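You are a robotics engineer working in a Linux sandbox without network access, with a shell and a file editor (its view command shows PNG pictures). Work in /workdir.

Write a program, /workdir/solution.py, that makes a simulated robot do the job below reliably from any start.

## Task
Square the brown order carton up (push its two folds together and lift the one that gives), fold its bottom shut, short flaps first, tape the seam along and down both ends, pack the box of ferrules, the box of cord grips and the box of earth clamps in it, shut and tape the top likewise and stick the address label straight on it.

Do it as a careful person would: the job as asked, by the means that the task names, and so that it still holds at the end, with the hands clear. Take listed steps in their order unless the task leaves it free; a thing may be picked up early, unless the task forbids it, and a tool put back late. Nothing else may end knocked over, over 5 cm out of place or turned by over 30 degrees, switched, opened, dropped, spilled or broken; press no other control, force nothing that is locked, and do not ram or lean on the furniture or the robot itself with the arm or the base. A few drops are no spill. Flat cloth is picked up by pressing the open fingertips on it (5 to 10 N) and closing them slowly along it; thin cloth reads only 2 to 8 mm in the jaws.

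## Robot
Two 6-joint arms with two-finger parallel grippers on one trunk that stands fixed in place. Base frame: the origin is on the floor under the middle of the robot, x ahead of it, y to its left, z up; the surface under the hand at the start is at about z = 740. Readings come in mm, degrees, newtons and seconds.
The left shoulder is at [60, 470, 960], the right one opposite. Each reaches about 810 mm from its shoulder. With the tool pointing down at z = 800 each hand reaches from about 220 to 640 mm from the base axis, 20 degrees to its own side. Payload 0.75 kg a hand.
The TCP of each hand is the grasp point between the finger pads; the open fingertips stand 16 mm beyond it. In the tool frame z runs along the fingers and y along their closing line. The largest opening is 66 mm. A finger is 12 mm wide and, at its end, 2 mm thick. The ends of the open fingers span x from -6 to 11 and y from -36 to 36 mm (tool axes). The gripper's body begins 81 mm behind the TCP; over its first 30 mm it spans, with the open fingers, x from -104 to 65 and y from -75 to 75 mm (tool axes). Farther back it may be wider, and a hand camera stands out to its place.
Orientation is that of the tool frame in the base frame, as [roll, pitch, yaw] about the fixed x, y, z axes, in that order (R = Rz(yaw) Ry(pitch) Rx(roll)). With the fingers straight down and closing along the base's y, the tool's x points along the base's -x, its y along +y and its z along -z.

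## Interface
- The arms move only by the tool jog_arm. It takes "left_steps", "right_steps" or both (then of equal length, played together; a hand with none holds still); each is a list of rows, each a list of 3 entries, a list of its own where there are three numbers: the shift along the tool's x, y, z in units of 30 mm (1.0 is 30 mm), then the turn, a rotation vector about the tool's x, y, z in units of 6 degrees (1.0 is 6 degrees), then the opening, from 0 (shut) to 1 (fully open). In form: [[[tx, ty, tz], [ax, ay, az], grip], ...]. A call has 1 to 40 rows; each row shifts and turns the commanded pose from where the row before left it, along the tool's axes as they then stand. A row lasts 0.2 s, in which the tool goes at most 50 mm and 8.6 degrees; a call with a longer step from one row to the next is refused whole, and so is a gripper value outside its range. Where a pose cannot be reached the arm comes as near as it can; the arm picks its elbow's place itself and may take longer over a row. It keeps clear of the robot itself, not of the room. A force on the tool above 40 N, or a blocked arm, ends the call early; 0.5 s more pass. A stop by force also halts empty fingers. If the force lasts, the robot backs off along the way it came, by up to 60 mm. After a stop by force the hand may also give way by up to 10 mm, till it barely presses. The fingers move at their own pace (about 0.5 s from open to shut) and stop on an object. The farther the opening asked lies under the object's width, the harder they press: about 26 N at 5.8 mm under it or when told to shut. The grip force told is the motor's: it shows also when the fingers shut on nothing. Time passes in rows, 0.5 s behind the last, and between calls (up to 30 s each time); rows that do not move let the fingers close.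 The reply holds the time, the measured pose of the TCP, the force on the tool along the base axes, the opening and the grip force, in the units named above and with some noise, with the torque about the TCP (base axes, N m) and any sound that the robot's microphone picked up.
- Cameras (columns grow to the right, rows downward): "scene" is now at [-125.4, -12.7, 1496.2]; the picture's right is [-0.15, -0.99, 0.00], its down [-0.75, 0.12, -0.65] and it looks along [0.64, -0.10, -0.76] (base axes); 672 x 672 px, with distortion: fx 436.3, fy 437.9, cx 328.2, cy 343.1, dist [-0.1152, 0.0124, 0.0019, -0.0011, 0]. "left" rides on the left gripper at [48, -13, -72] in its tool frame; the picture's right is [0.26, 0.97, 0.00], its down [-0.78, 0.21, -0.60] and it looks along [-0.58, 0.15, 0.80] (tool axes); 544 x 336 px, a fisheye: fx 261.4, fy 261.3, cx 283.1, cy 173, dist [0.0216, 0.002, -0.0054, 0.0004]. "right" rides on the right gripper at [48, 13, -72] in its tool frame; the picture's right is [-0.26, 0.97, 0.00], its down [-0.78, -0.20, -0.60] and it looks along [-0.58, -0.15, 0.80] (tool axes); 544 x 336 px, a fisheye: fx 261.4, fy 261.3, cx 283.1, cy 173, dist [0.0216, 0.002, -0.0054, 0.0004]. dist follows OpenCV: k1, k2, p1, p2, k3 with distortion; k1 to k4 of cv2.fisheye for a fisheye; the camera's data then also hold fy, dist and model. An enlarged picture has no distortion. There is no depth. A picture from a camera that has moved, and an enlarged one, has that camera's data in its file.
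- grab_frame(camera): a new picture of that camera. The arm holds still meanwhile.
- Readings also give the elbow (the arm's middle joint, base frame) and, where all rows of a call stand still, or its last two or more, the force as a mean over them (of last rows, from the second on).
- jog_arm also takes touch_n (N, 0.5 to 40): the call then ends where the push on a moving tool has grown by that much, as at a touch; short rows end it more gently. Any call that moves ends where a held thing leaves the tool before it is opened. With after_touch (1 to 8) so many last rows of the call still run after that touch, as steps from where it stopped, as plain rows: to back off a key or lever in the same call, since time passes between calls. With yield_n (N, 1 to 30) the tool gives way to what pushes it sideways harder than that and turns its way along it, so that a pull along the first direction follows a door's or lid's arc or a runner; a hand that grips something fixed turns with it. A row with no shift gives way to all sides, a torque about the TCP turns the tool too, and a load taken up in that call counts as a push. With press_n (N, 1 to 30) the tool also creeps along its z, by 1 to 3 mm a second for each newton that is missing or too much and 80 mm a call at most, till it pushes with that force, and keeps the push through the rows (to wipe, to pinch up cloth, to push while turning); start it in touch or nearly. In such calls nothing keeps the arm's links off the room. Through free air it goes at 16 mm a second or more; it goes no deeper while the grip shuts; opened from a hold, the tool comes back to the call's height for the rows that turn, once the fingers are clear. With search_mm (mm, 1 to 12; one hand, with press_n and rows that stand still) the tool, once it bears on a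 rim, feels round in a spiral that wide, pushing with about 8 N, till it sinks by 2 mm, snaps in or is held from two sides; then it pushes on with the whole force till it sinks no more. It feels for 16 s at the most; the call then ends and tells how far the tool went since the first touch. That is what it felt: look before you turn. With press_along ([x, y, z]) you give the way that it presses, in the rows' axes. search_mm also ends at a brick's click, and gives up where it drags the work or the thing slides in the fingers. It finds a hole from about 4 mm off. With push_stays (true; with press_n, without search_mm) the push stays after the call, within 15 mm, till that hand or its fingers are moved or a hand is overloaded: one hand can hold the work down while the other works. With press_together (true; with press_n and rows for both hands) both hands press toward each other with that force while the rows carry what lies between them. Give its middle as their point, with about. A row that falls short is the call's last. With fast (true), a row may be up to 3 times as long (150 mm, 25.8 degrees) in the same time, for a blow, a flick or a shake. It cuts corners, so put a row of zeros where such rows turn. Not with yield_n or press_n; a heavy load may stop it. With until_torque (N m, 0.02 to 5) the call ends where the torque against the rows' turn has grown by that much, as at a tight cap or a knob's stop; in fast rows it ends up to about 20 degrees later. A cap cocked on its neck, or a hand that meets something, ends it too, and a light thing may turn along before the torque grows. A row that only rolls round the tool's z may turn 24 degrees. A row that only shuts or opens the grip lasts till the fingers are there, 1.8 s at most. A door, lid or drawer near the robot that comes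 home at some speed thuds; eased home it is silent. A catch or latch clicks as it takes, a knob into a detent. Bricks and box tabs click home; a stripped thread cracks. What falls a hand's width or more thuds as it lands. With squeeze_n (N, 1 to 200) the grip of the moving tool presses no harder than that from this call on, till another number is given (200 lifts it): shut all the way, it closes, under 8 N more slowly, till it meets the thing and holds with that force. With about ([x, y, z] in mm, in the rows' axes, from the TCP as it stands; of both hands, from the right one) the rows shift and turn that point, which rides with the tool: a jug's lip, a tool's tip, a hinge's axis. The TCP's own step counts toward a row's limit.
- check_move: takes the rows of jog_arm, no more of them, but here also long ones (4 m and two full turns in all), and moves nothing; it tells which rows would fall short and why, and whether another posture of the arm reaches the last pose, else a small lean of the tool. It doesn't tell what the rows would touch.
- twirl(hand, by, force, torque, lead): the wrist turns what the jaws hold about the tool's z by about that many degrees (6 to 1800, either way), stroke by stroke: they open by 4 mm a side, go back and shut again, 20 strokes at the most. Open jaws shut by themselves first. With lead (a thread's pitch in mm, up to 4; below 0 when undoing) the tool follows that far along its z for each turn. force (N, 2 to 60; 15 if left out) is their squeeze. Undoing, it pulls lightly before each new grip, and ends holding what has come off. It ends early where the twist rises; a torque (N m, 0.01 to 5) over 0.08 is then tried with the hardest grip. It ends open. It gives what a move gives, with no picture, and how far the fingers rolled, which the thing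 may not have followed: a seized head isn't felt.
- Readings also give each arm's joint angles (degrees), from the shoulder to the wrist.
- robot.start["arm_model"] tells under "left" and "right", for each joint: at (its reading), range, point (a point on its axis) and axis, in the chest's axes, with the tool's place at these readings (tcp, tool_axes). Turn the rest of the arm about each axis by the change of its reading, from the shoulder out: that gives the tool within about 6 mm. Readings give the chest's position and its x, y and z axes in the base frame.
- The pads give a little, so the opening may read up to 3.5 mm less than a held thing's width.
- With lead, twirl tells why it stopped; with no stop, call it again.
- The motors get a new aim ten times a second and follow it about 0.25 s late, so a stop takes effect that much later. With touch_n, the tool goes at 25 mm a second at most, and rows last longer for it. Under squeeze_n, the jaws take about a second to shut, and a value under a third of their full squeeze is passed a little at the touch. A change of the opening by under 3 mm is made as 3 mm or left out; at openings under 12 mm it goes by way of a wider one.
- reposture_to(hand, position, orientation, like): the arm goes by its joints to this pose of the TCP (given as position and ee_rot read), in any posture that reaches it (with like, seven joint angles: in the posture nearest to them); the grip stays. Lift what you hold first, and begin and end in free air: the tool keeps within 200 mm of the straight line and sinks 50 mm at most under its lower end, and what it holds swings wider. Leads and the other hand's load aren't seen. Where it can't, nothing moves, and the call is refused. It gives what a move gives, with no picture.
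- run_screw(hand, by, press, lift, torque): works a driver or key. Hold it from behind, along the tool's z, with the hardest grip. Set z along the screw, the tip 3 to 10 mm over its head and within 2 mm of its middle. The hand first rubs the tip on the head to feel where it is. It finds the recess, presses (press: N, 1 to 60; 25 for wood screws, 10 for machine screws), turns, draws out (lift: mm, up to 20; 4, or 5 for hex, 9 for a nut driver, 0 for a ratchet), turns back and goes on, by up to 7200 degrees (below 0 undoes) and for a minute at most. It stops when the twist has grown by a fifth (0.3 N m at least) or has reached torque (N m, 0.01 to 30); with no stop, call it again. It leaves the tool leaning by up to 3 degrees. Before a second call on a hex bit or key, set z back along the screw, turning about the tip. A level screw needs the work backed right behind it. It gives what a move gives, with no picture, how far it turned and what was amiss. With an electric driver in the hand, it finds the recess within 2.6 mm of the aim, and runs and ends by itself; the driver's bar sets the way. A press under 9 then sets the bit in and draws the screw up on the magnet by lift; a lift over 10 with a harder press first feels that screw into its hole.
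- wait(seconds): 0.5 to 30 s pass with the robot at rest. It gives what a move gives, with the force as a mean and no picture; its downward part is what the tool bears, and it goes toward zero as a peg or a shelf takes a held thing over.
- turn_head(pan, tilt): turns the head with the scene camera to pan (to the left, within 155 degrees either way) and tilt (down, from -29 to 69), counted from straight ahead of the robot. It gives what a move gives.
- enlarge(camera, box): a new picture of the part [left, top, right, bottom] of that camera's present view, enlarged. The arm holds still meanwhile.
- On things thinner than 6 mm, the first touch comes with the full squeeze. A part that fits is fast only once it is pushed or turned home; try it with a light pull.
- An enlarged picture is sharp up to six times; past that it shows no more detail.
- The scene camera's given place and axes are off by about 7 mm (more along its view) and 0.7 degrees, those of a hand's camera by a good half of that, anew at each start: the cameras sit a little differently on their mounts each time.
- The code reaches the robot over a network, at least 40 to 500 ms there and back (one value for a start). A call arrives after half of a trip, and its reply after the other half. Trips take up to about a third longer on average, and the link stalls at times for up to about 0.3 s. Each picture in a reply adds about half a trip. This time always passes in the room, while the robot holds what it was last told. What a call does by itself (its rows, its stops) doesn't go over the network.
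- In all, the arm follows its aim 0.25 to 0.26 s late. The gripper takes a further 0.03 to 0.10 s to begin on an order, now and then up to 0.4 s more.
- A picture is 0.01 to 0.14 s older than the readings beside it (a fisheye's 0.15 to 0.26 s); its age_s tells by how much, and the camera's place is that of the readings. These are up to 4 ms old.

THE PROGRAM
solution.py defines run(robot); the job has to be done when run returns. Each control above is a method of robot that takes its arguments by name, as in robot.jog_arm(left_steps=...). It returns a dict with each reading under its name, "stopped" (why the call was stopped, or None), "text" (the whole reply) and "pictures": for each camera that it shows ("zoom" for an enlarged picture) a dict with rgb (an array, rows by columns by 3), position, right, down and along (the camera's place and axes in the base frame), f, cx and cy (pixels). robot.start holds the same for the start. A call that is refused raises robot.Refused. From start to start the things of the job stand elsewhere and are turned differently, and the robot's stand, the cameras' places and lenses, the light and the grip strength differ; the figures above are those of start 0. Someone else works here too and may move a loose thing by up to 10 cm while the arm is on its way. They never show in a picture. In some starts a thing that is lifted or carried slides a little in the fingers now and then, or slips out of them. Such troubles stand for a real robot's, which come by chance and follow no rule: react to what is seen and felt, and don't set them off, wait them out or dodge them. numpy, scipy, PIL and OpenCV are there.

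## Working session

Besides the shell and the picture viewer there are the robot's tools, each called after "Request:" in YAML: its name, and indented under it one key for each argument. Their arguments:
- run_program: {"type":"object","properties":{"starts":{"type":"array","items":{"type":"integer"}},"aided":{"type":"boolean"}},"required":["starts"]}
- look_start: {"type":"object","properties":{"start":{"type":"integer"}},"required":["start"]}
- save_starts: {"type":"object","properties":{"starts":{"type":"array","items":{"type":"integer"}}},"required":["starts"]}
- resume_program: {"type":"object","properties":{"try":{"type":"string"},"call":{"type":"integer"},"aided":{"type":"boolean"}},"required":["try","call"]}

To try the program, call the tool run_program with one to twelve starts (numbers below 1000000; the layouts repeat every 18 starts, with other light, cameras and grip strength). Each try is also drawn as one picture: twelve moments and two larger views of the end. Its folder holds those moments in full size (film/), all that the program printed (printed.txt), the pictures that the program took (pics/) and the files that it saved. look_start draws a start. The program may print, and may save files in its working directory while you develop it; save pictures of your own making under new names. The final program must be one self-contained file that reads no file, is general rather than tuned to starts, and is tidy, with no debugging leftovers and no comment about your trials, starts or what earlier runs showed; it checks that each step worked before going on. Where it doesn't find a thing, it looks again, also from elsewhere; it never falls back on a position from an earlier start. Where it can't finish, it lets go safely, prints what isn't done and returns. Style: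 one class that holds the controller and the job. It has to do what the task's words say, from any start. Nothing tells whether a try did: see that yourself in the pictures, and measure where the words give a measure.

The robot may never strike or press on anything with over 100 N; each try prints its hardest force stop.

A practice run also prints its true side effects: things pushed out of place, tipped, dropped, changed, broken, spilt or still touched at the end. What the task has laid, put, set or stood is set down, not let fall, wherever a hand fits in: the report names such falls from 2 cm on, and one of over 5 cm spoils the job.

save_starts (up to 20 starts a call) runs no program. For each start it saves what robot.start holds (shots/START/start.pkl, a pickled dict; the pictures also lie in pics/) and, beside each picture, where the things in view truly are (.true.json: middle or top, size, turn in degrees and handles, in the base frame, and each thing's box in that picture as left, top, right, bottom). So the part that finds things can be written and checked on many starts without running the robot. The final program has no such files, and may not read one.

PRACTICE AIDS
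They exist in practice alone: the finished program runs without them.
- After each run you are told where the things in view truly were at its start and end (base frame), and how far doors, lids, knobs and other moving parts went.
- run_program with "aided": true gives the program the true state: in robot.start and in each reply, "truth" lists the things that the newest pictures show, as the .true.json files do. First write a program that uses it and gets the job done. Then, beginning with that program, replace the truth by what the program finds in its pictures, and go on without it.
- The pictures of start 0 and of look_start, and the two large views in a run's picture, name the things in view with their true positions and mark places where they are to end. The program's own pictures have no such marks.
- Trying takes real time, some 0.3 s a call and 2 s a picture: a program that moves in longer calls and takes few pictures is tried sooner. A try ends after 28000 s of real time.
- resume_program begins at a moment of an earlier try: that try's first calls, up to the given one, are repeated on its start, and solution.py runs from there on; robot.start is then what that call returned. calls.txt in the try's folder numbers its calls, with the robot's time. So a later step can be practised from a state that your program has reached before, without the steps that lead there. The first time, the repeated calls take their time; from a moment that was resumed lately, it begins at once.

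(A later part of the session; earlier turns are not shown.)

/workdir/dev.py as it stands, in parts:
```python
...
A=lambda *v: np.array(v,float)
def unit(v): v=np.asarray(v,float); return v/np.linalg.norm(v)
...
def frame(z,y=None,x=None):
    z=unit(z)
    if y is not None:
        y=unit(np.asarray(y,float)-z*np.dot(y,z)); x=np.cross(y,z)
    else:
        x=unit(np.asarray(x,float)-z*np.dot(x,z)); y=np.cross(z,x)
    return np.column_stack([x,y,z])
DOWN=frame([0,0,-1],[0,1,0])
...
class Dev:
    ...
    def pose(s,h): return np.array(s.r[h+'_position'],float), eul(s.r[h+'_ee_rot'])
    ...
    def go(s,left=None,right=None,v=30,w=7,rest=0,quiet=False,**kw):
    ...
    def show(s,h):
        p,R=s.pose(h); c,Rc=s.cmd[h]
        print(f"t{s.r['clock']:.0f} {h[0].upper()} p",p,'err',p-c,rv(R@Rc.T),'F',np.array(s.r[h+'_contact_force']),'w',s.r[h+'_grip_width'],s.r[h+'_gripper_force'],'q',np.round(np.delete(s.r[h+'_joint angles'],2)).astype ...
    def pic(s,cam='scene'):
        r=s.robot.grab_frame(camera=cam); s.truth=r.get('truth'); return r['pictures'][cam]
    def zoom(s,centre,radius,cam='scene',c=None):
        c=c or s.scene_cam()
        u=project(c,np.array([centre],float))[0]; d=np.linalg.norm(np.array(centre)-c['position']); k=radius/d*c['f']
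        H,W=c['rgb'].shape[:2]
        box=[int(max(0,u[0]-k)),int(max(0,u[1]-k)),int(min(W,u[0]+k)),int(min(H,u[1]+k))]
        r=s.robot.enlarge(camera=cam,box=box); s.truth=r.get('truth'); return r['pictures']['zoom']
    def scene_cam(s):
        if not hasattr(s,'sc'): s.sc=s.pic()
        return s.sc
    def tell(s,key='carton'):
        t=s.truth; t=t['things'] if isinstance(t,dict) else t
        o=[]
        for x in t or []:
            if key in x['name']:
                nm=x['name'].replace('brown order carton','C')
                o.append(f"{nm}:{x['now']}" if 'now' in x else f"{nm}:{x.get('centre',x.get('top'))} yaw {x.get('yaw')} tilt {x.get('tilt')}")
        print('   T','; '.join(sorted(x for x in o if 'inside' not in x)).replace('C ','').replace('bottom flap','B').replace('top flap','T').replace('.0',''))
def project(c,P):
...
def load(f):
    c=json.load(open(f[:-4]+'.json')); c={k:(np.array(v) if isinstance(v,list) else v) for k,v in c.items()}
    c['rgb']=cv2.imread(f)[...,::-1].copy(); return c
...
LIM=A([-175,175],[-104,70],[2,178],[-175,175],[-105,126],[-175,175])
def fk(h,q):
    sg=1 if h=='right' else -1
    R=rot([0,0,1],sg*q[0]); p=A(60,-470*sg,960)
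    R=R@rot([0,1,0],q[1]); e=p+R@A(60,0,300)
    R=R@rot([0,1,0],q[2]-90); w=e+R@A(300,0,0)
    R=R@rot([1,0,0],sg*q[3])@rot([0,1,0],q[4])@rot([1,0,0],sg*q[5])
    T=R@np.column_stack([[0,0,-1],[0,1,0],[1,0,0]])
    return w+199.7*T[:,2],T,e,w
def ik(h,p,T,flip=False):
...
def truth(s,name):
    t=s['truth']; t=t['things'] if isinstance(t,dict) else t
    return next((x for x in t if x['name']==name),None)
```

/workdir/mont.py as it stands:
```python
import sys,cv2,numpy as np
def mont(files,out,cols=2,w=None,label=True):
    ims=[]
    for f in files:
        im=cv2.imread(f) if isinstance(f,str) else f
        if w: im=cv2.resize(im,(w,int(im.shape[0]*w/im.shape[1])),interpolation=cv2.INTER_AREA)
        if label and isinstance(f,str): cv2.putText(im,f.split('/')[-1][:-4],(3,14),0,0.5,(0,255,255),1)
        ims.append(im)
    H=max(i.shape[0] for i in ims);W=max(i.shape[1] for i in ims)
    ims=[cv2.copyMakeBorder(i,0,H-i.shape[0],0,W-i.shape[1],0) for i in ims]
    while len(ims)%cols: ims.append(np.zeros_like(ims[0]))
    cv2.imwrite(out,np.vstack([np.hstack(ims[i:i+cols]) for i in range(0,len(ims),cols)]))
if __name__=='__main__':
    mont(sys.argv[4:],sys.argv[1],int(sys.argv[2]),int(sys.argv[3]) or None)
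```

```bash
cd /workdir; cat >> dev.py <<'EOF'
def _q(s,h): return np.delete(s.r[h+'_joint angles'],2).astype(float)
def _jway(s,h,p,R,g=None,flip=False,q6=None):
    q0=ik(h,*s.cmd[h],flip=s.q(h)[4]<0); qm=s.q(h)
    if q0 is None: q0=qm
    q0=q0+360*np.round((qm-q0)/360); q1=ik(h,p,R,flip)
    assert q1 is not None and np.all((q1>LIM[:,0])&(q1<LIM[:,1])),(h,q1)
    n=int(max(2,np.max(np.abs(q1-q0)/A(4,4,5,7,7,7))))+1
    return [fk(h,q0+(q1-q0)*t)[:2]+(g,) for t in np.linspace(0,1,n+1)[1:]]
def _goq(s,left=None,right=None,flip=False,**kw):
    ways={h:s.jway(h,*x,flip=flip) for h,x in (('left',left),('right',right)) if x is not None}
    return s.go(**ways,v=45,w=8.4,**kw)
Dev.q=_q; Dev.jway=_jway; Dev.goq=_goq
EOF
cat > solution.py <<'EOF'
import sys; sys.path.insert(0,'/workdir')
from dev import *
import time
def run(robot):
    d=Dev(robot); t0=time.time()
    d.go(left=([300,300,1050],DOWN))
    c=d.scene_cam(); eye=c['position']
    p=A(330,-130,1020); al=unit(p-eye); z=unit(np.cross([0,0,1],al))
    out=[]
    for R,g in ((frame(z,x=al),1),(frame(z,x=al),0),(frame(z,y=al),0),(frame(z,y=al),1)):
        d.goq(right=(p,R,g),rest=4)
        a=d.zoom(p-35*z,70); b=d.zoom(p-90*z,140); h=d.pic('right')
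        out.append((a,b,h,d.pose('right')))
    pickle.dump(out,open('hand.pkl','wb'))
    print(time.time()-t0)
EOF
```

```text
(no output)
```

Request:
run_program:
  starts: [9]
  aided: true

```text
start 9: the program ran to its end; ended at 27 s after 19 calls; force stops 0; side effects: none; picture: runs/007_start9/film.png
truly, at the start (base frame, mm): brown order carton middle [414.0, -98.0, 742.0], turned -88.0 degrees; box of ferrules middle [299.0, 115.0, 765.0], turned -87.0 degrees; brown order carton inside top [365.0, -99.0, 813.0], turned -88.0 degrees; box of cord grips middle [391.0, 115.0, 766.0], turned -94.0 degrees; box of earth clamps middle [483.0, 115.0, 764.0], turned -88.0 degrees; address label middle [495.0, 262.0, 815.0], turned -91.0 degrees; brown order carton left bottom flap middle [326.0, -70.0, 748.0], turned to 0.0 degrees (shut 90.0, open 0.0); brown order carton front bottom flap middle [323.0, -100.0, 742.0], turned to 0.0 degrees (shut 90.0, open 0.0); brown order carton left wall middle [413.0, -67.0, 748.0], turned to 2.0 degrees (shut 90.0, open 0.0); brown order carton back bottom flap middle [327.0, -240.0, 751.0], turned to 0.0 degrees (shut 90.0, open 0.0); order tray middle [391.0, 115.0, 745.0], turned -90.0 degrees; brown order carton back wall middle [419.0, -237.0, 751.0], turned to 178.0 degrees (shut 90.0, open 0.0); brown order carton left top flap middle [501.0, -65.0, 748.0], turned to 0.0 degrees (shut 90.0, open 0.0); brown order carton front top flap middle [506.0, -95.0, 742.0], turned to 0.0 degrees (shut 90.0, open 0.0); brown order carton back top flap middle [510.0, -235.0, 751.0], turned to 0.0 degrees (shut 90.0, open 0.0); label feeder middle [528.0, 262.0, 777.0], turned -91.0 degrees
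truly, at the end (base frame, mm): brown order carton middle [414.0, -98.0, 742.0], turned -88.0 degrees; box of ferrules middle [299.0, 115.0, 765.0], turned -87.0 degrees; brown order carton inside top [365.0, -99.0, 813.0], turned -88.0 degrees; box of cord grips middle [391.0, 115.0, 766.0], turned -94.0 degrees; box of earth clamps middle [483.0, 115.0, 764.0], turned -88.0 degrees; address label middle [495.0, 262.0, 815.0], turned -91.0 degrees; brown order carton left bottom flap middle [326.0, -70.0, 748.0], turned to 0.0 degrees (shut 90.0, open 0.0); brown order carton front bottom flap middle [323.0, -100.0, 742.0], turned to 0.0 degrees (shut 90.0, open 0.0); brown order carton back bottom flap middle [327.0, -240.0, 751.0], turned to 0.0 degrees (shut 90.0, open 0.0); brown order carton left wall middle [413.0, -67.0, 748.0], turned to 2.0 degrees (shut 90.0, open 0.0); brown order carton back wall middle [419.0, -237.0, 751.0], turned to 178.0 degrees (shut 90.0, open 0.0); brown order carton left top flap middle [501.0, -65.0, 748.0], turned to 0.0 degrees (shut 90.0, open 0.0); brown order carton front top flap middle [506.0, -95.0, 742.0], turned to 0.0 degrees (shut 90.0, open 0.0); brown order carton back top flap middle [510.0, -235.0, 751.0], turned to 0.0 degrees (shut 90.0, open 0.0); label feeder middle [528.0, 262.0, 777.0], turned -91.0 degrees; order tray middle [391.0, 115.0, 745.0], turned -90.0 degrees
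truly, parts that move: brown order carton left bottom flap turns from 90 (shut) to 0 (open) degrees: 0 at the start, 0 to 0 on the way, 0 at the end; brown order carton front bottom flap turns from 90 (shut) to 0 (open) degrees: 0 at the start, 0 to 0 on the way, 0 at the end; brown order carton left wall turns from 90 (shut) to 0 (open) degrees: 2 at the start, 2 to 2 on the way, 2 at the end; brown order carton back bottom flap turns from 90 (shut) to 0 (open) degrees: 0 at the start, 0 to 0 on the way, 0 at the end; brown order carton back wall turns from 90 (shut) to 0 (open) degrees: 178 at the start, 178 to 178 on the way, 178 at the end; brown order carton left top flap turns from 90 (shut) to 0 (open) degrees: 0 at the start, 0 to 0 on the way, 0 at the end; brown order carton front top flap turns from 90 (shut) to 0 (open) degrees: 0 at the start, 0 to 0 on the way, 0 at the end; brown order carton back top flap turns from 90 (shut) to 0 (open) degrees: 0 at the start, 0 to 0 on the way, 0 at the end
t2 L p [ 300.7  298.8 1047.9] err [ 0.7 -1.2 -2.1] [-0.1  0.2 -0.2] F [ 4.3 -2.8  2.3] w 66.0 0.0 q [ 35 -12 105   0  87  35]
t13 R p [ 331.5 -128.5 1018.6] err [ 1.5  1.5 -1.4] [-0.1  0.1  0.2] F [ 3.8  3.7 -4.2] w 66.0 0.1 q [ 35   4 138 134  61 160]
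t16 R p [ 331.2 -128.8 1018.7] err [ 1.2  1.2 -1.3] [-0.   0.1  0.3] F [ 3.2  2.6 -2.1] w 0.0 25.0 q [ 35   4 138 134  62 160]
t22 R p [ 330.1 -129.1 1019.5] err [ 0.1  0.9 -0.5] [0.3 0.5 0.3] F [ 2.8  2.6 -3.7] w 0.0 25.3 q [ 35   4 139 134  62  70]
t25 R p [ 330.5 -129.4 1019.9] err [ 0.5  0.6 -0.1] [ 0.3 -0.   0.3] F [ 2.   0.9 -1.5] w 66.0 0.1 q [ 35   3 139 134  62  69]
63.77290463447571
```

```bash
cd /workdir; cat > t1.py <<'EOF'
from dev import *
from mont import mont
out=pickle.load(open('runs/007_start9/hand.pkl','rb'))
ims=[]
for k,(a,b,h,(p,R)) in enumerate(out):
    ax=1 if k<2 else 0
    for c,(z0,z1,w,s) in ((a,(-95,30,62.5,4)),(b,(-210,40,125,2))):
        if c is b and k in (1,2): continue
        zz,yy=np.meshgrid(np.arange(z0,z1,1/s),np.arange(-w,w,1/s))
        P=p+zz[...,None]*R[:,2]+yy[...,None]*R[:,ax]
        uv=project(c,P).astype(np.float32)
        im=cv2.remap(c['rgb'][...,::-1].copy(),uv[...,0],uv[...,1],cv2.INTER_LINEAR)
        im=(255*(im/255.)**0.6).astype(np.uint8)
        st=20 if s==4 else 40
        for z in range(-200,41,st):
            cv2.line(im,(int((z-z0)*s),0),(int((z-z0)*s),500),(255,0,0),1); cv2.putText(im,str(z),(int((z-z0)*s),12),0,.4,(0,0,255))
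        for y in range(-120,121,st):
            cv2.line(im,(0,int((y+w)*s)),(500,int((y+w)*s)),(255,0,0),1); cv2.putText(im,'xy'[ax]+str(y),(0,int((y+w)*s)),0,.4,(0,0,255))
        ims.append(im)
mont(ims,'v/a.png',3)
EOF
python3 t1.py
```

```text
(no output)
```

View /workdir/v/a.png

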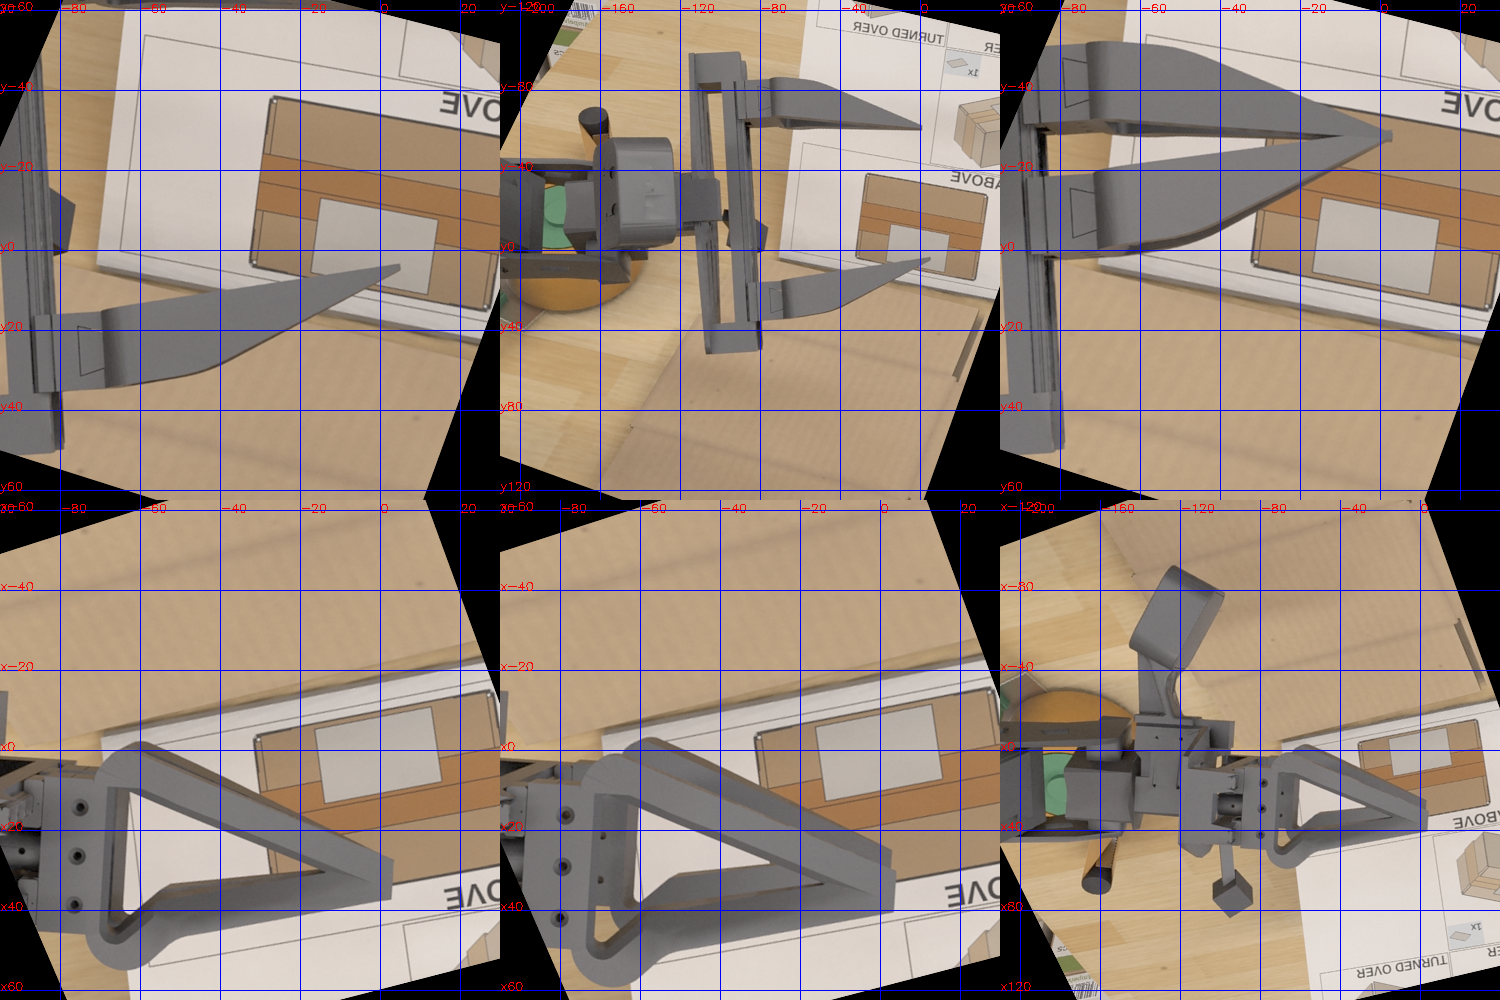

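```bash
cd /workdir; cat > solution.py <<'EOF'
import sys; sys.path.insert(0,'/workdir')
from dev import *
import time
def run(robot):
    d=Dev(robot); t0=time.time(); Z=A(0,0,1)
    tip=lambda p,R: (p-16*R[:,2],R)
    c=A(414,-98,740); yaw=-88
    first=True
    for tl,tr,hl,hr in ((30,30,0,4),(30,30,0,7),(25,35,0,2),(35,25,0,0)):
        u=A(np.cos(np.radians(yaw)),np.sin(np.radians(yaw)),0)
        Lf=c-100*u; Rf=c+240*u
        a,b=np.radians([tl,tr])
        RL=frame(u*np.sin(a)-Z*np.cos(a),x=-u); RR=frame(-u*np.sin(b)-Z*np.cos(b),x=u)
        if first: d.go(left=tip(Lf-20*u+100*Z,RL),right=tip(Rf+20*u+100*Z,RR),quiet=True)
        first=False
        d.go(left=tip(Lf-20*u+22*Z,RL),right=tip(Rf+20*u+22*Z,RR),rest=1,quiet=True)
        for h,p,R,hh in (('left',Lf-20*u,RL,hl),('right',Rf+20*u,RR,hr)):
            d.go(**{h:tip(p-10*Z,R)},v=3,touch_n=4,quiet=True)
            d.go(**{h:(d.cmd[h][0]+(1+hh)*Z,None)},rest=1)
        pl,pr=d.cmd['left'][0],d.cmd['right'][0]
        d.go(left=(pl+18*u,None),right=(pr-25*u,None),v=4,rest=1)
        d.go(left=(pl+22*u+A(-8,0,0),None),right=(pr-55*u+A(-6,0,0),None),v=4,rest=1)
        d.zoom(c+70*u+40*Z,250); d.tell()
        d.go(right=(pr-58*u+A(-6,0,15),None),v=2,rest=3)
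        d.zoom(c+70*u+40*Z,250); d.tell()
        w=truth(d.r,'brown order carton left wall')
        d.go(left=(pl,None),right=(pr,None),v=8,rest=1,quiet=True)
        d.go(left=(pl+30*Z,None),right=(pr+30*Z,None),v=8,rest=1,quiet=True)
        r=robot.grab_frame(camera='scene'); k=truth(r,'brown order carton')
        if k: c=A(*k['centre'][:2],740); yaw=k['yaw']
        print('---',tl,tr,hl,hr,k)
    print(time.time()-t0)
EOF
```

```text
(no output)
```

Request:
run_program:
  starts: [9]
  aided: true

```text
start 9: the program ran to its end; ended at 90 s after 54 calls; force stops 0; side effects: none; picture: runs/008_start9/film.png
truly, at the start (base frame, mm): brown order carton middle [414.0, -98.0, 742.0], turned -88.0 degrees; box of ferrules middle [299.0, 115.0, 765.0], turned -87.0 degrees; brown order carton inside top [365.0, -99.0, 813.0], turned -88.0 degrees; box of cord grips middle [391.0, 115.0, 766.0], turned -94.0 degrees; box of earth clamps middle [483.0, 115.0, 764.0], turned -88.0 degrees; address label middle [495.0, 262.0, 815.0], turned -91.0 degrees; brown order carton left bottom flap middle [326.0, -70.0, 748.0], turned to 0.0 degrees (shut 90.0, open 0.0); brown order carton front bottom flap middle [323.0, -100.0, 742.0], turned to 0.0 degrees (shut 90.0, open 0.0); brown order carton left wall middle [413.0, -67.0, 748.0], turned to 2.0 degrees (shut 90.0, open 0.0); brown order carton back bottom flap middle [327.0, -240.0, 751.0], turned to 0.0 degrees (shut 90.0, open 0.0); order tray middle [391.0, 115.0, 745.0], turned -90.0 degrees; brown order carton back wall middle [419.0, -237.0, 751.0], turned to 178.0 degrees (shut 90.0, open 0.0); brown order carton left top flap middle [501.0, -65.0, 748.0], turned to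 0.0 degrees (shut 90.0, open 0.0); brown order carton front top flap middle [506.0, -95.0, 742.0], turned to 0.0 degrees (shut 90.0, open 0.0); brown order carton back top flap middle [510.0, -235.0, 751.0], turned to 0.0 degrees (shut 90.0, open 0.0); label feeder middle [528.0, 262.0, 777.0], turned -91.0 degrees
truly, at the end (base frame, mm): brown order carton middle [412.0, -96.0, 742.0], turned -87.0 degrees; box of ferrules middle [299.0, 115.0, 765.0], turned -87.0 degrees; brown order carton inside top [363.0, -98.0, 813.0], turned -87.0 degrees; box of cord grips middle [391.0, 118.0, 766.0], turned -95.0 degrees; box of earth clamps middle [483.0, 115.0, 764.0], turned -88.0 degrees; address label middle [495.0, 262.0, 815.0], turned -91.0 degrees; order tray middle [391.0, 115.0, 745.0], turned -90.0 degrees; brown order carton left wall middle [411.0, -66.0, 748.0], turned to 2.0 degrees (shut 90.0, open 0.0); brown order carton right wall middle [420.0, -266.0, 744.0], turned to 2.0 degrees (shut 90.0, open 0.0); green tape gun middle [475.0, -472.0, 769.0], turned 13.0 degrees; brown order carton left bottom flap middle [324.0, -70.0, 748.0], turned to 0.0 degrees (shut 90.0, open 0.0); brown order carton left top flap middle [498.0, -62.0, 748.0], turned to 0.0 degrees (shut 90.0, open 0.0); brown order carton back wall middle [419.0, -236.0, 751.0], turned to 178.0 degrees (shut 90.0, open 0.0); brown order carton right bottom flap middle [333.0, -270.0, 744.0], turned to -0.0 degrees (shut 90.0, open 0.0); brown order carton right top flap middle [507.0, -262.0, 744.0], turned to -0.0 degrees (shut 90.0, open 0.0); brown order carton front bottom flap middle [321.0, -100.0, 742.0], turned to 0.0 degrees (shut 90.0, open 0.0)
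truly, parts that move: brown order carton left bottom flap turns from 90 (shut) to 0 (open) degrees: 0 at the start, 0 to 0 on the way, 0 at the end; brown order carton front bottom flap turns from 90 (shut) to 0 (open) degrees: 0 at the start, 0 to 0 on the way, 0 at the end; brown order carton left wall turns from 90 (shut) to 0 (open) degrees: 2 at the start, 2 to 2 on the way, 2 at the end; brown order carton back bottom flap turns from 90 (shut) to 0 (open) degrees: 0 at the start, 0 to 0 on the way, 0 at the end; brown order carton back wall turns from 90 (shut) to 0 (open) degrees: 178 at the start, 178 to 178 on the way, 178 at the end; brown order carton left top flap turns from 90 (shut) to 0 (open) degrees: 0 at the start, 0 to 0 on the way, 0 at the end; brown order carton front top flap turns from 90 (shut) to 0 (open) degrees: 0 at the start, 0 to 0 on the way, 0 at the end; brown order carton back top flap turns from 90 (shut) to 0 (open) degrees: 0 at the start, 0 to 0 on the way, 0 at the end
rr [1.6 1.2 2.9] [-0.2 -0.3  0.2] F [-7.5  6.9  3. ] w 66.0 0.1 q [ 47  48  77  27  38 -60]
t57 R p [ 418.3 -344.1  775.3] err [-1.  -2.6 -2.3] [-0.2  1.1 -0.6] F [ 4.3 -0.5 -3.7] w 66.0 0.2 q [   2   30  117   51   47 -130]
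t60 L p [404.2   5.9 762.4] err [ 2.9 -0.8  2.4] [-0.3 -0.2  0.2] F [ 3.8 -2.7  1.4] w 66.0 0.2 q [ 48  48  77  26  38 -59]
t60 R p [ 412.9 -314.   774.3] err [ 0.6 -2.5 -3.3] [-0.3  0.8 -0.3] F [ 6.2  0.3 -4.9] w 66.0 0.0 q [   7   30  118   54   44 -128]
   T back B:0; back T:0; back wall:178; front B:0; front T:0; left B:0; left T:0; left wall:2; right B:-0; C:[413, -100, 742] yaw -88 tilt 0
t63 R p [ 414.2 -313.   789.4] err [ 2.  -4.5 -3.2] [-0.5  0.6 -0.8] F [ 5.6  0.9 -5.4] w 66.0 0.0 q [   7   27  118   53   45 -125]
   T back B:0; back T:0; back wall:178; front B:0; front T:0; left B:0; left T:0; left wall:2; right B:-0; C:[413, -100, 742] yaw -88 tilt 0
--- 25 35 0 2 {'name': 'brown order carton', 'centre': [413.0, -99.0, 742.0], 'size': [200.0, 111.0, 4.0], 'yaw': -88.0, 'tilt': 0, 'foot_top_z': [740.0, 743.0]}
   ! stopped in row 6 (left hand): touch
t73 L p [408.3  29.4 768.5] err [-0.1  0.1 -0.9] [ 0.  -0.1 -0.1] F [ 3.3 -4.  -2. ] w 65.9 0.0 q [ 44  44  88  50  31 -84]
   ! stopped in row 7 (right hand): touch
t76 R p [ 421.3 -367.8  767.3] err [ 0.   0.  -0.8] [ 0.   0.  -0.1] F [ 0.9  0.  -0.4] w 66.0 0.0 q [   3   28  117   40   41 -121]
t79 L p [409.6  12.4 772.1] err [0.6 1.1 2.7] [-0.1 -0.4 -0.2] F [-6.4  5.3  2.7] w 66.0 0.1 q [ 45  45  84  47  32 -79]
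t79 R p [ 417.6 -345.8  767.3] err [-2.8 -3.  -0.8] [-0.1  0.9 -0.6] F [-0.2 -0.1 -0.4] w 66.0 0.1 q [   6   28  117   40   41 -117]
t81 L p [404.4   7.7 771.7] err [3.2 0.4 2.3] [-0.2 -0.6 -0.4] F [ 2.6 -2.4  0.7] w 66.0 0.1 q [ 46  46  84  48  31 -79]
t81 R p [ 414.2 -316.   767. ] err [ 0.8 -3.2 -1.1] [-0.2  0.6 -0.6] F [ 3.  -0.3 -1.3] w 66.0 0.1 q [  11   28  117   41   39 -114]
   T back B:0; back T:0; back wall:178; front B:0; front T:0; left B:0; left T:0; left wall:2; right B:-0; C:[412, -96, 742] yaw -87 tilt 0
t85 R p [ 413.3 -313.3  778.3] err [ 0.  -3.5 -4.8] [-0.3  0.9 -1. ] F [ 2.4  0.4 -5.3] w 66.0 0.0 q [  12   27  117   40   40 -111]
   T back B:0; back T:0; back wall:178; front B:0; front T:0; left B:0; left T:0; left wall:2; right B:-0; C:[412, -96, 742] yaw -87 tilt 0
--- 35 25 0 0 {'name': 'brown order carton', 'centre': [412.0, -96.0, 742.0], 'size': [200.0, 111.0, 4.0], 'yaw': -87.0, 'tilt': 0, 'foot_top_z': [740.0, 743.0]}
135.2813708782196
```

```bash
cd /workdir; head -30 runs/008_start9/printed.txt | cut -c1-170; python3 mont.py v/a.png 4 400 $(ls runs/008_start9/pics/*_zoom.png | head -4)
```

```text
   ! stopped in row 10 (left hand): touch
t9 L p [409.7  26.6 759.4] err [ 0.   0.1 -1. ] [ 0.  -0.1  0.1] F [ 2.6 -3.3 -1.4] w 66.0 0.1 q [ 45  46  84  39  33 -73]
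   ! stopped in row 6 (right hand): touch
t12 R p [ 422.5 -362.1  769.5] err [-1.1 -0.7 -3.4] [-0.1  0.6 -0.5] F [ 1.   0.7 -4.3] w 66.0 0.0 q [   1   30  116   46   45 -129]
t14 L p [411.4  10.3 762.8] err [1.1 1.8 2.4] [-0.2 -0.4  0.2] F [-7.6  6.4  1.9] w 66.0 0.0 q [ 46  48  80  37  34 -69]
t14 R p [ 420.  -338.8  770. ] err [-2.7 -2.4 -2.9] [-0.2  1.3 -0.5] F [ 1.1 -0.8 -4.2] w 66.0 0.0 q [   4   30  116   48   44 -126]
t17 L p [408.6   6.9 762.8] err [6.1 2.4 2.4] [-0.2 -0.3  0.4] F [ 1.9 -0.7  1.6] w 65.9 0.1 q [ 46  48  80  37  33 -68]
t17 R p [ 417.  -309.3  770.1] err [ 1.3 -2.9 -2.8] [-0.2  0.8 -0.5] F [ 6.   0.4 -4.3] w 66.0 0.0 q [   9   30  117   50   42 -124]
   T back B:0; back T:0; back wall:178; front B:0; front T:0; left B:0; left T:0; left wall:2; right B:-0; C:[413, -100, 742] yaw -88 tilt 0
t21 R p [ 417.6 -306.1  783.5] err [ 2.  -2.7 -4.4] [-0.3  0.7 -1. ] F [ 4.2  0.3 -4.9] w 66.0 0.1 q [  10   28  117   48   43 -121]
   T back B:0; back T:0; back wall:178; front B:0; front T:0; left B:0; left T:0; left wall:2; right B:-0; C:[413, -100, 742] yaw -88 tilt 0
--- 30 30 0 4 {'name': 'brown order carton', 'centre': [413.0, -100.0, 742.0], 'size': [200.0, 111.0, 4.0], 'yaw': -88.0, 'tilt': 0, 'foot_top_z': [740.0, 743.0]}
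   ! stopped in row 7 (left hand): touch
t30 L p [408.4  29.6 762.8] err [-0.1  0.  -0.8] [-0.   0.1 -0.1] F [ 1.1 -0.8 -3. ] w 66.0 0.0 q [ 45  45  84  38  34 -72]
   ! stopped in row 6 (right hand): touch
t34 R p [ 421.7 -366.2  773.9] err [-0.8 -0.4 -3.4] [-0.1  0.9 -1. ] F [ 5.2  1.1 -4.5] w 66.0 0.1 q [   1   29  117   45   45 -126]
t36 L p [410.4  13.2 766.8] err [1.3 1.6 3.2] [-0.1 -0.3  0.1] F [-6.1  5.7  2.3] w 66.0 0.1 q [ 46  47  80  35  35 -68]
t36 R p [ 419.5 -343.2  774. ] err [-2.1 -2.4 -3.3] [-0.1  1.2 -0.8] F [ 2.6 -0.5 -3. ] w 66.0 0.1 q [   4   29  117   46   44 -124]
t38 L p [403.5   6.9 766.6] err [ 2.2 -0.7  3. ] [-0.2 -0.3 -0.1] F [ 2.3 -2.   1. ] w 66.0 0.1 q [ 47  47  81  35  34 -67]
t38 R p [ 414.9 -313.7  773.5] err [ 0.3 -2.9 -3.8] [-0.3  0.9 -0.9] F [ 5.8  0.5 -3.8] w 66.0 0.2 q [   9   29  117   48   42 -122]
   T back B:0; back T:0; back wall:178; front B:0; front T:0; left B:0; left T:0; left wall:2; right B:-0; C:[413, -100, 742] yaw -88 tilt 0
t42 R p [ 415.1 -310.3  788.2] err [ 0.6 -2.5 -4.1] [-0.3  1.  -1.3] F [ 2.8  0.2 -5.2] w 66.0 0.0 q [  10   26  117   46   43 -118]
   T back B:0; back T:0; back wall:178; front B:0; front T:0; left B:0; left T:0; left wall:2; right B:-0; C:[413, -100, 742] yaw -88 tilt 0
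--- 30 30 0 7 {'name': 'brown order carton', 'centre': [413.0, -100.0, 742.0], 'size': [200.0, 111.0, 4.0], 'yaw': -88.0, 'tilt': 0, 'foot_top_z': [740.0, 743.0]}
   ! stopped in row 9 (left hand): touch
t52 L p [408.6  28.8 759. ] err [ 0.1  0.1 -1. ] [-0.   0.   0.2] F [-1.1  1.8 -1.3] w 66.0 0.0 q [ 46  47  81  28  37 -63]
   ! stopped in row 4 (right hand): touch
t55 R p [ 419.5 -366.4  774.8] err [-0.7  0.1 -2.8] [-0.1  0.5 -0.4] F [ 4.1  0.9 -4. ] w 66.0 0.1 q [  -2   30  117   50   48 -132]
t57 L p [410.7  11.9 762.9] err [1.6 1.2 2.9] [-0.2 -0.3  0.2] F [-7.5  6.9  3. ] w 66.0 0.1 q [ 47  48  77  27  38 -60]
t57 R p [ 418.3 -344.1  775.3] err [-1.  -2.6 -2.3] [-0.2  1.1 -0.6] F [ 4.3 -0.5 -3.7] w 66.0 0.2 q [   2   30  117   51   47 -130]
```

View /workdir/v/a.png

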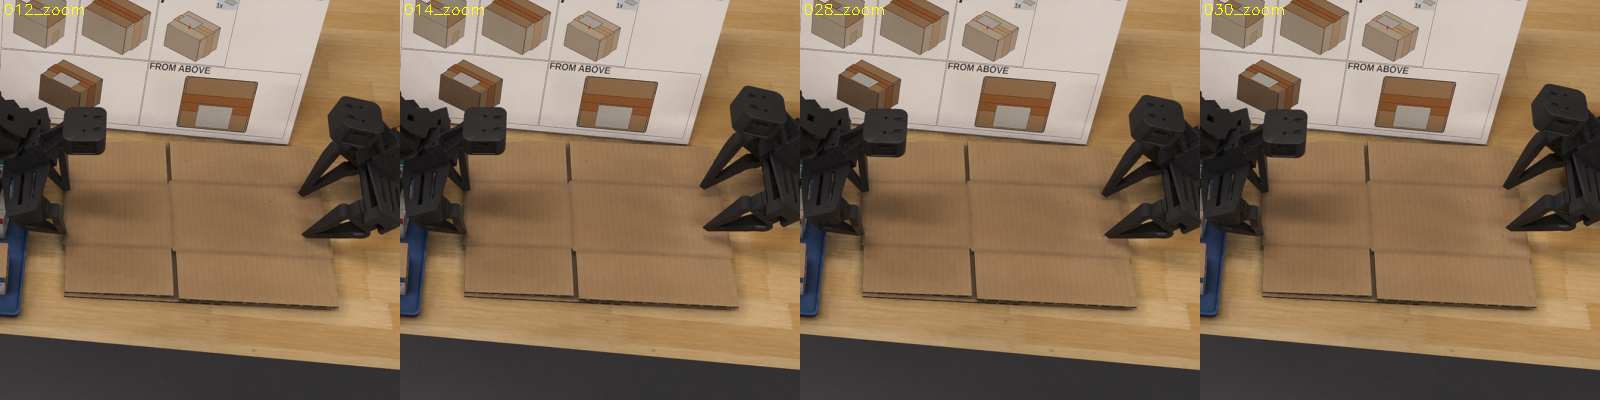

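```bash
cd /workdir; cat > solution.py <<'EOF'
import sys; sys.path.insert(0,'/workdir')
from dev import *
import time
def run(robot):
    d=Dev(robot); t0=time.time(); Z=A(0,0,1)
    tip=lambda p,R: (p-16*R[:,2],R)
    c=A(414,-98,740); yaw=-88
    first=True
    for tl,tr,hl,hr in ((20,18,0,4),(20,18,0,0),(16,12,0,0)):
        u=A(np.cos(np.radians(yaw)),np.sin(np.radians(yaw)),0)
        Lf=c-100*u; Rf=c+240*u
        a,b=np.radians([tl,tr])
        RL=frame(u*np.sin(a)-Z*np.cos(a),x=u); RR=frame(-u*np.sin(b)-Z*np.cos(b),x=-u)
        if first: d.goq(left=tip(Lf-20*u+100*Z,RL),right=tip(Rf+18*u+100*Z,RR),quiet=True)
        first=False
        d.go(left=tip(Lf-20*u+22*Z,RL),right=tip(Rf+18*u+22*Z,RR),rest=1,quiet=True)
        for h,p,R,hh in (('left',Lf-20*u,RL,hl),('right',Rf+18*u,RR,hr)):
            d.go(**{h:tip(p-10*Z,R)},v=3,touch_n=4,quiet=True)
            d.go(**{h:(d.cmd[h][0]+(1+hh)*Z,None)},rest=1)
        pl,pr=d.cmd['left'][0],d.cmd['right'][0]
        d.go(left=[(pl+18*u,None),(pl+22*u+A(-8,0,0),None)],right=[(pr-25*u,None),(pr-58*u+A(-6,0,0),None)],v=4,rest=1)
        d.zoom(c+70*u+40*Z,250); d.tell('wall')
        d.pic('left'); d.pic('right')
        d.go(right=(pr-60*u+A(-6,0,15),None),v=2,rest=3)
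        d.zoom(c+70*u+40*Z,250); d.tell('wall')
        w=truth(d.r,'brown order carton left wall')
        if w and w['now']>3: return
        d.go(left=(pl,None),right=(pr,None),v=8,rest=1,quiet=True)
        d.go(left=(pl+30*Z,None),right=(pr+30*Z,None),v=8,rest=1,quiet=True)
        r=robot.grab_frame(camera='scene'); k=truth(r,'brown order carton')
        if k: c=A(*k['centre'][:2],740); yaw=k['yaw']
        print('---',tl,tr,hl,hr,c,yaw)
    print(time.time()-t0)
EOF
```

```text
(no output)
```

Request:
run_program:
  starts: [9]
  aided: true

```text
start 9: the program ran to its end; ended at 71 s after 44 calls; force stops 0; side effects: none; picture: runs/009_start9/film.png
truly, at the start (base frame, mm): brown order carton middle [414.0, -98.0, 742.0], turned -88.0 degrees; box of ferrules middle [299.0, 115.0, 765.0], turned -87.0 degrees; brown order carton inside top [365.0, -99.0, 813.0], turned -88.0 degrees; box of cord grips middle [391.0, 115.0, 766.0], turned -94.0 degrees; box of earth clamps middle [483.0, 115.0, 764.0], turned -88.0 degrees; address label middle [495.0, 262.0, 815.0], turned -91.0 degrees; brown order carton left bottom flap middle [326.0, -70.0, 748.0], turned to 0.0 degrees (shut 90.0, open 0.0); brown order carton front bottom flap middle [323.0, -100.0, 742.0], turned to 0.0 degrees (shut 90.0, open 0.0); brown order carton left wall middle [413.0, -67.0, 748.0], turned to 2.0 degrees (shut 90.0, open 0.0); brown order carton back bottom flap middle [327.0, -240.0, 751.0], turned to 0.0 degrees (shut 90.0, open 0.0); order tray middle [391.0, 115.0, 745.0], turned -90.0 degrees; brown order carton back wall middle [419.0, -237.0, 751.0], turned to 178.0 degrees (shut 90.0, open 0.0); brown order carton left top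 flap middle [501.0, -65.0, 748.0], turned to 0.0 degrees (shut 90.0, open 0.0); brown order carton front top flap middle [506.0, -95.0, 742.0], turned to 0.0 degrees (shut 90.0, open 0.0); brown order carton back top flap middle [510.0, -235.0, 751.0], turned to 0.0 degrees (shut 90.0, open 0.0); label feeder middle [528.0, 262.0, 777.0], turned -91.0 degrees
truly, at the end (base frame, mm): brown order carton middle [431.0, -38.0, 742.0], turned -92.0 degrees; box of ferrules middle [299.0, 137.0, 765.0], turned -89.0 degrees; brown order carton inside top [382.0, -36.0, 813.0], turned -92.0 degrees; box of cord grips middle [391.0, 134.0, 766.0], turned -96.0 degrees; box of earth clamps middle [483.0, 130.0, 764.0], turned -91.0 degrees; address label middle [495.0, 262.0, 815.0], turned -91.0 degrees; brown order carton left wall middle [432.0, -8.0, 748.0], turned to 2.0 degrees (shut 90.0, open 0.0); brown order carton left bottom flap middle [345.0, -4.0, 748.0], turned to 0.4 degrees (shut 90.0, open 0.0); order tray middle [391.0, 134.0, 745.0], turned -92.0 degrees; brown order carton front bottom flap middle [340.0, -34.0, 742.0], turned to 0.0 degrees (shut 90.0, open 0.0); brown order carton left top flap middle [520.0, -11.0, 748.0], turned to 0.0 degrees (shut 90.0, open 0.0); brown order carton right wall middle [424.0, -208.0, 744.0], turned to 2.0 degrees (shut 90.0, open 0.0); brown order carton front top flap middle [522.0, -42.0, 742.0], turned to 0.0 degrees (shut 90.0, open 0.0); green tape gun middle [474.0, -473.0, 769.0], turned 14.0 degrees; brown order carton right top flap middle [511.0, -211.0, 744.0], turned to -0.0 degrees (shut 90.0, open 0.0); brown order carton right bottom flap middle [336.0, -204.0, 744.0], turned to 0.0 degrees (shut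 90.0, open 0.0)
truly, parts that move: brown order carton left bottom flap turns from 90 (shut) to 0 (open) degrees: 0 at the start, 0 to 0.4 on the way, 0.4 at the end; brown order carton front bottom flap turns from 90 (shut) to 0 (open) degrees: 0 at the start, 0 to 0.1 on the way, 0 at the end; brown order carton left wall turns from 90 (shut) to 0 (open) degrees: 2 at the start, 2 to 2 on the way, 2 at the end; brown order carton back bottom flap turns from 90 (shut) to 0 (open) degrees: 0 at the start, 0 to 0 on the way, 0 at the end; brown order carton back wall turns from 90 (shut) to 0 (open) degrees: 178 at the start, 178 to 178 on the way, 178 at the end; brown order carton left top flap turns from 90 (shut) to 0 (open) degrees: 0 at the start, 0 to 0 on the way, 0 at the end; brown order carton front top flap turns from 90 (shut) to 0 (open) degrees: 0 at the start, 0 to 0 on the way, 0 at the end; brown order carton back top flap turns from 90 (shut) to 0 (open) degrees: 0 at the start, 0 to 0.1 on the way, 0.1 at the end
   ! stopped in row 11 (left hand): touch
t9 L p [410.3  26.3 756. ] err [-0.4  0.7 -1.1] [0.2 0.4 0.6] F [ 3.7 -4.6 -1.7] w 65.8 0.0 q [ 47  49  76  20  42 126]
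   ! stopped in row 11 (right hand): touch
t13 R p [ 422.  -357.6  756.9] err [-2.2 -0.2 -4.4] [-0.   0.7  0. ] F [ 2.2  0.4 -5.2] w 66.0 0.1 q [  8  29 116  32  37  69]
t17 L p [418.3  19.6 759.5] err [14.8 16.   2.4] [ 1.  -0.3 -0.1] F [-1.4 14.  11. ] w 66.0 0.3 q [ 47  50  72  18  44 128]
t17 R p [ 428.  -347.5  757. ] err [ 11.8 -48.1  -4.3] [-1.6 -1.  -0.5] F [  1.  -24.8   1.3] w 66.0 0.0 q [ 10  29 116  30  35  73]
   T back wall:178; left wall:2
t22 R p [ 428.3 -345.9  767.5] err [ 12.2 -48.5  -8.8] [-1.9 -1.  -0.6] F [  0.7 -22.1  -5.4] w 65.8 0.0 q [ 10  27 116  29  36  75]
   T back wall:178; left wall:2
--- 20 18 0 4 [421. -89. 740.] -88.0
   ! stopped in row 10 (left hand): touch
t32 L p [415.3  36.9 758.6] err [-2.1  0.8 -1.1] [ 0.3  0.5 -0.3] F [ 2.8 -2.8 -1. ] w 66.0 0.1 q [ 46  48  77  20  42 125]
   ! stopped in row 11 (right hand): touch
t36 R p [ 428.6 -351.9  753.5] err [ 0.  -0.1 -1. ] [0. 0. 0.] F [-0.8  0.6  1.7] w 65.9 0.0 q [  8  30 115  31  37  71]
t40 L p [420.8  24.9 762.3] err [10.6 10.8  2.6] [ 0.7 -0.2 -0.4] F [3.7 5.6 9.5] w 66.0 0.0 q [ 47  49  73  18  44 127]
t40 R p [ 431.9 -333.8  753. ] err [ 11.3 -40.   -1.5] [-1.2 -1.  -1.2] F [ -7.  -20.2   6.8] w 65.0 0.1 q [ 12  30 114  30  35  76]
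   T back wall:178; left wall:2
t44 R p [ 430.1 -332.   759.4] err [  9.6 -40.2 -10.1] [-1.7 -0.4 -0.7] F [  2.5 -18.3  -5.3] w 65.8 0.0 q [ 12  30 114  28  36  78]
   T back wall:178; left wall:2
--- 20 18 0 0 [422. -77. 740.] -90.0
   ! stopped in row 8 (left hand): touch
t54 L p [418.1  46.1 764.5] err [-0.2  0.1 -0.9] [ 0.1 -0.   0.1] F [ 1.5 -2.4 -1.5] w 66.0 0.0 q [ 46  48  75  16  47 126]
   ! stopped in row 10 (right hand): touch
t58 R p [ 421.2 -338.8  755.1] err [-0.1  0.  -0.9] [0.  0.1 0. ] F [ 2.4 -0.3 -2. ] w 66.0 0.0 q [ 14  29 115  20  35  87]
t62 L p [412.5  24.5 767.4] err [2.2 0.5 2. ] [-0.2 -0.1  0.2] F [ 3.2 -3.2  1.7] w 66.0 0.0 q [ 48  49  71  15  49 129]
t62 R p [ 416.  -289.4  756.8] err [ 0.7 -8.6  0.8] [-0.4  0.2  0.2] F [-5.4 -7.4  3.5] w 66.0 0.0 q [ 22  30 112  19  36  96]
   T back wall:178; left wall:2
t66 R p [ 413.  -289.2  762.4] err [ -2.3 -10.4  -8.6] [-0.9  1.1  0.1] F [ 1.1 -4.1 -6.1] w 66.0 0.1 q [ 22  29 112  18  37  98]
   T back wall:178; left wall:2
--- 16 12 0 0 [431. -38. 740.] -92.0
74.9117443561554
```

```bash
cd /workdir; P=runs/009_start9/pics; python3 mont.py v/a.png 4 450 $(ls $P/*_zoom.png | head -4) $(ls $P/*_left.png $P/*_right.png | grep -v 000_ | head -4); cat runs/009_start9/calls.txt | head -14 | tr '\n' ';'
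```

```text
1 3.1 s jog_arm;2 4.6 s jog_arm;3 7.8 s jog_arm;4 8.9 s jog_arm;5 11.8 s jog_arm;6 12.9 s jog_arm;7 17.1 s jog_arm;8 17.3 s grab_frame;9 17.7 s enlarge;10 18.1 s grab_frame;11 18.5 s grab_frame;12 21.6 s jog_arm;13 21.9 s enlarge;14 24.5 s jog_arm;
```

View /workdir/v/a.png

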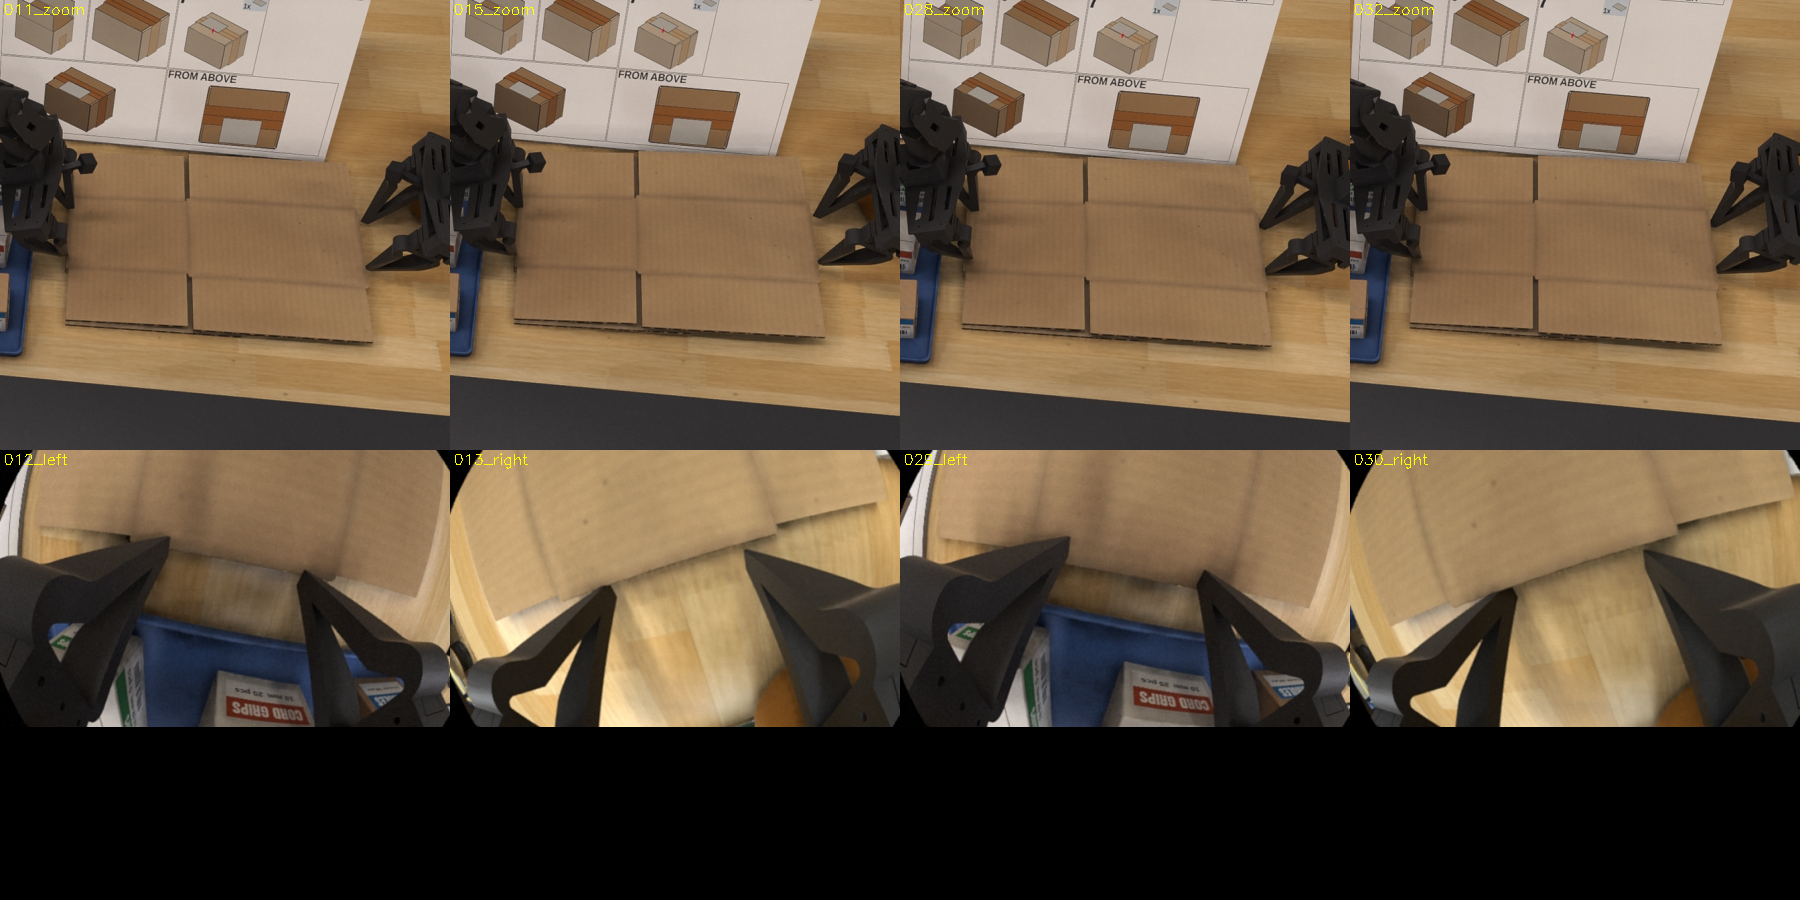

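```bash
cd /workdir; cat > solution.py <<'EOF'
import sys; sys.path.insert(0,'/workdir')
from dev import *
import time
def run(robot):
    d=Dev(robot); t0=time.time(); Z=A(0,0,1)
    c=A(414,-98,740); yaw=-88
    u=A(np.cos(np.radians(yaw)),np.sin(np.radians(yaw)),0)
    pl,pr=d.cmd['left'][0],d.cmd['right'][0]
    for z,k in ((10,2),(25,5),(50,12),(80,22)):
        d.go(left=(pl+z*Z+k*u,None),v=3,rest=3); d.show('right')
        d.zoom(c+70*u+40*Z,250); d.tell('carton')
    print(time.time()-t0)
EOF
```

```text
(no output)
```

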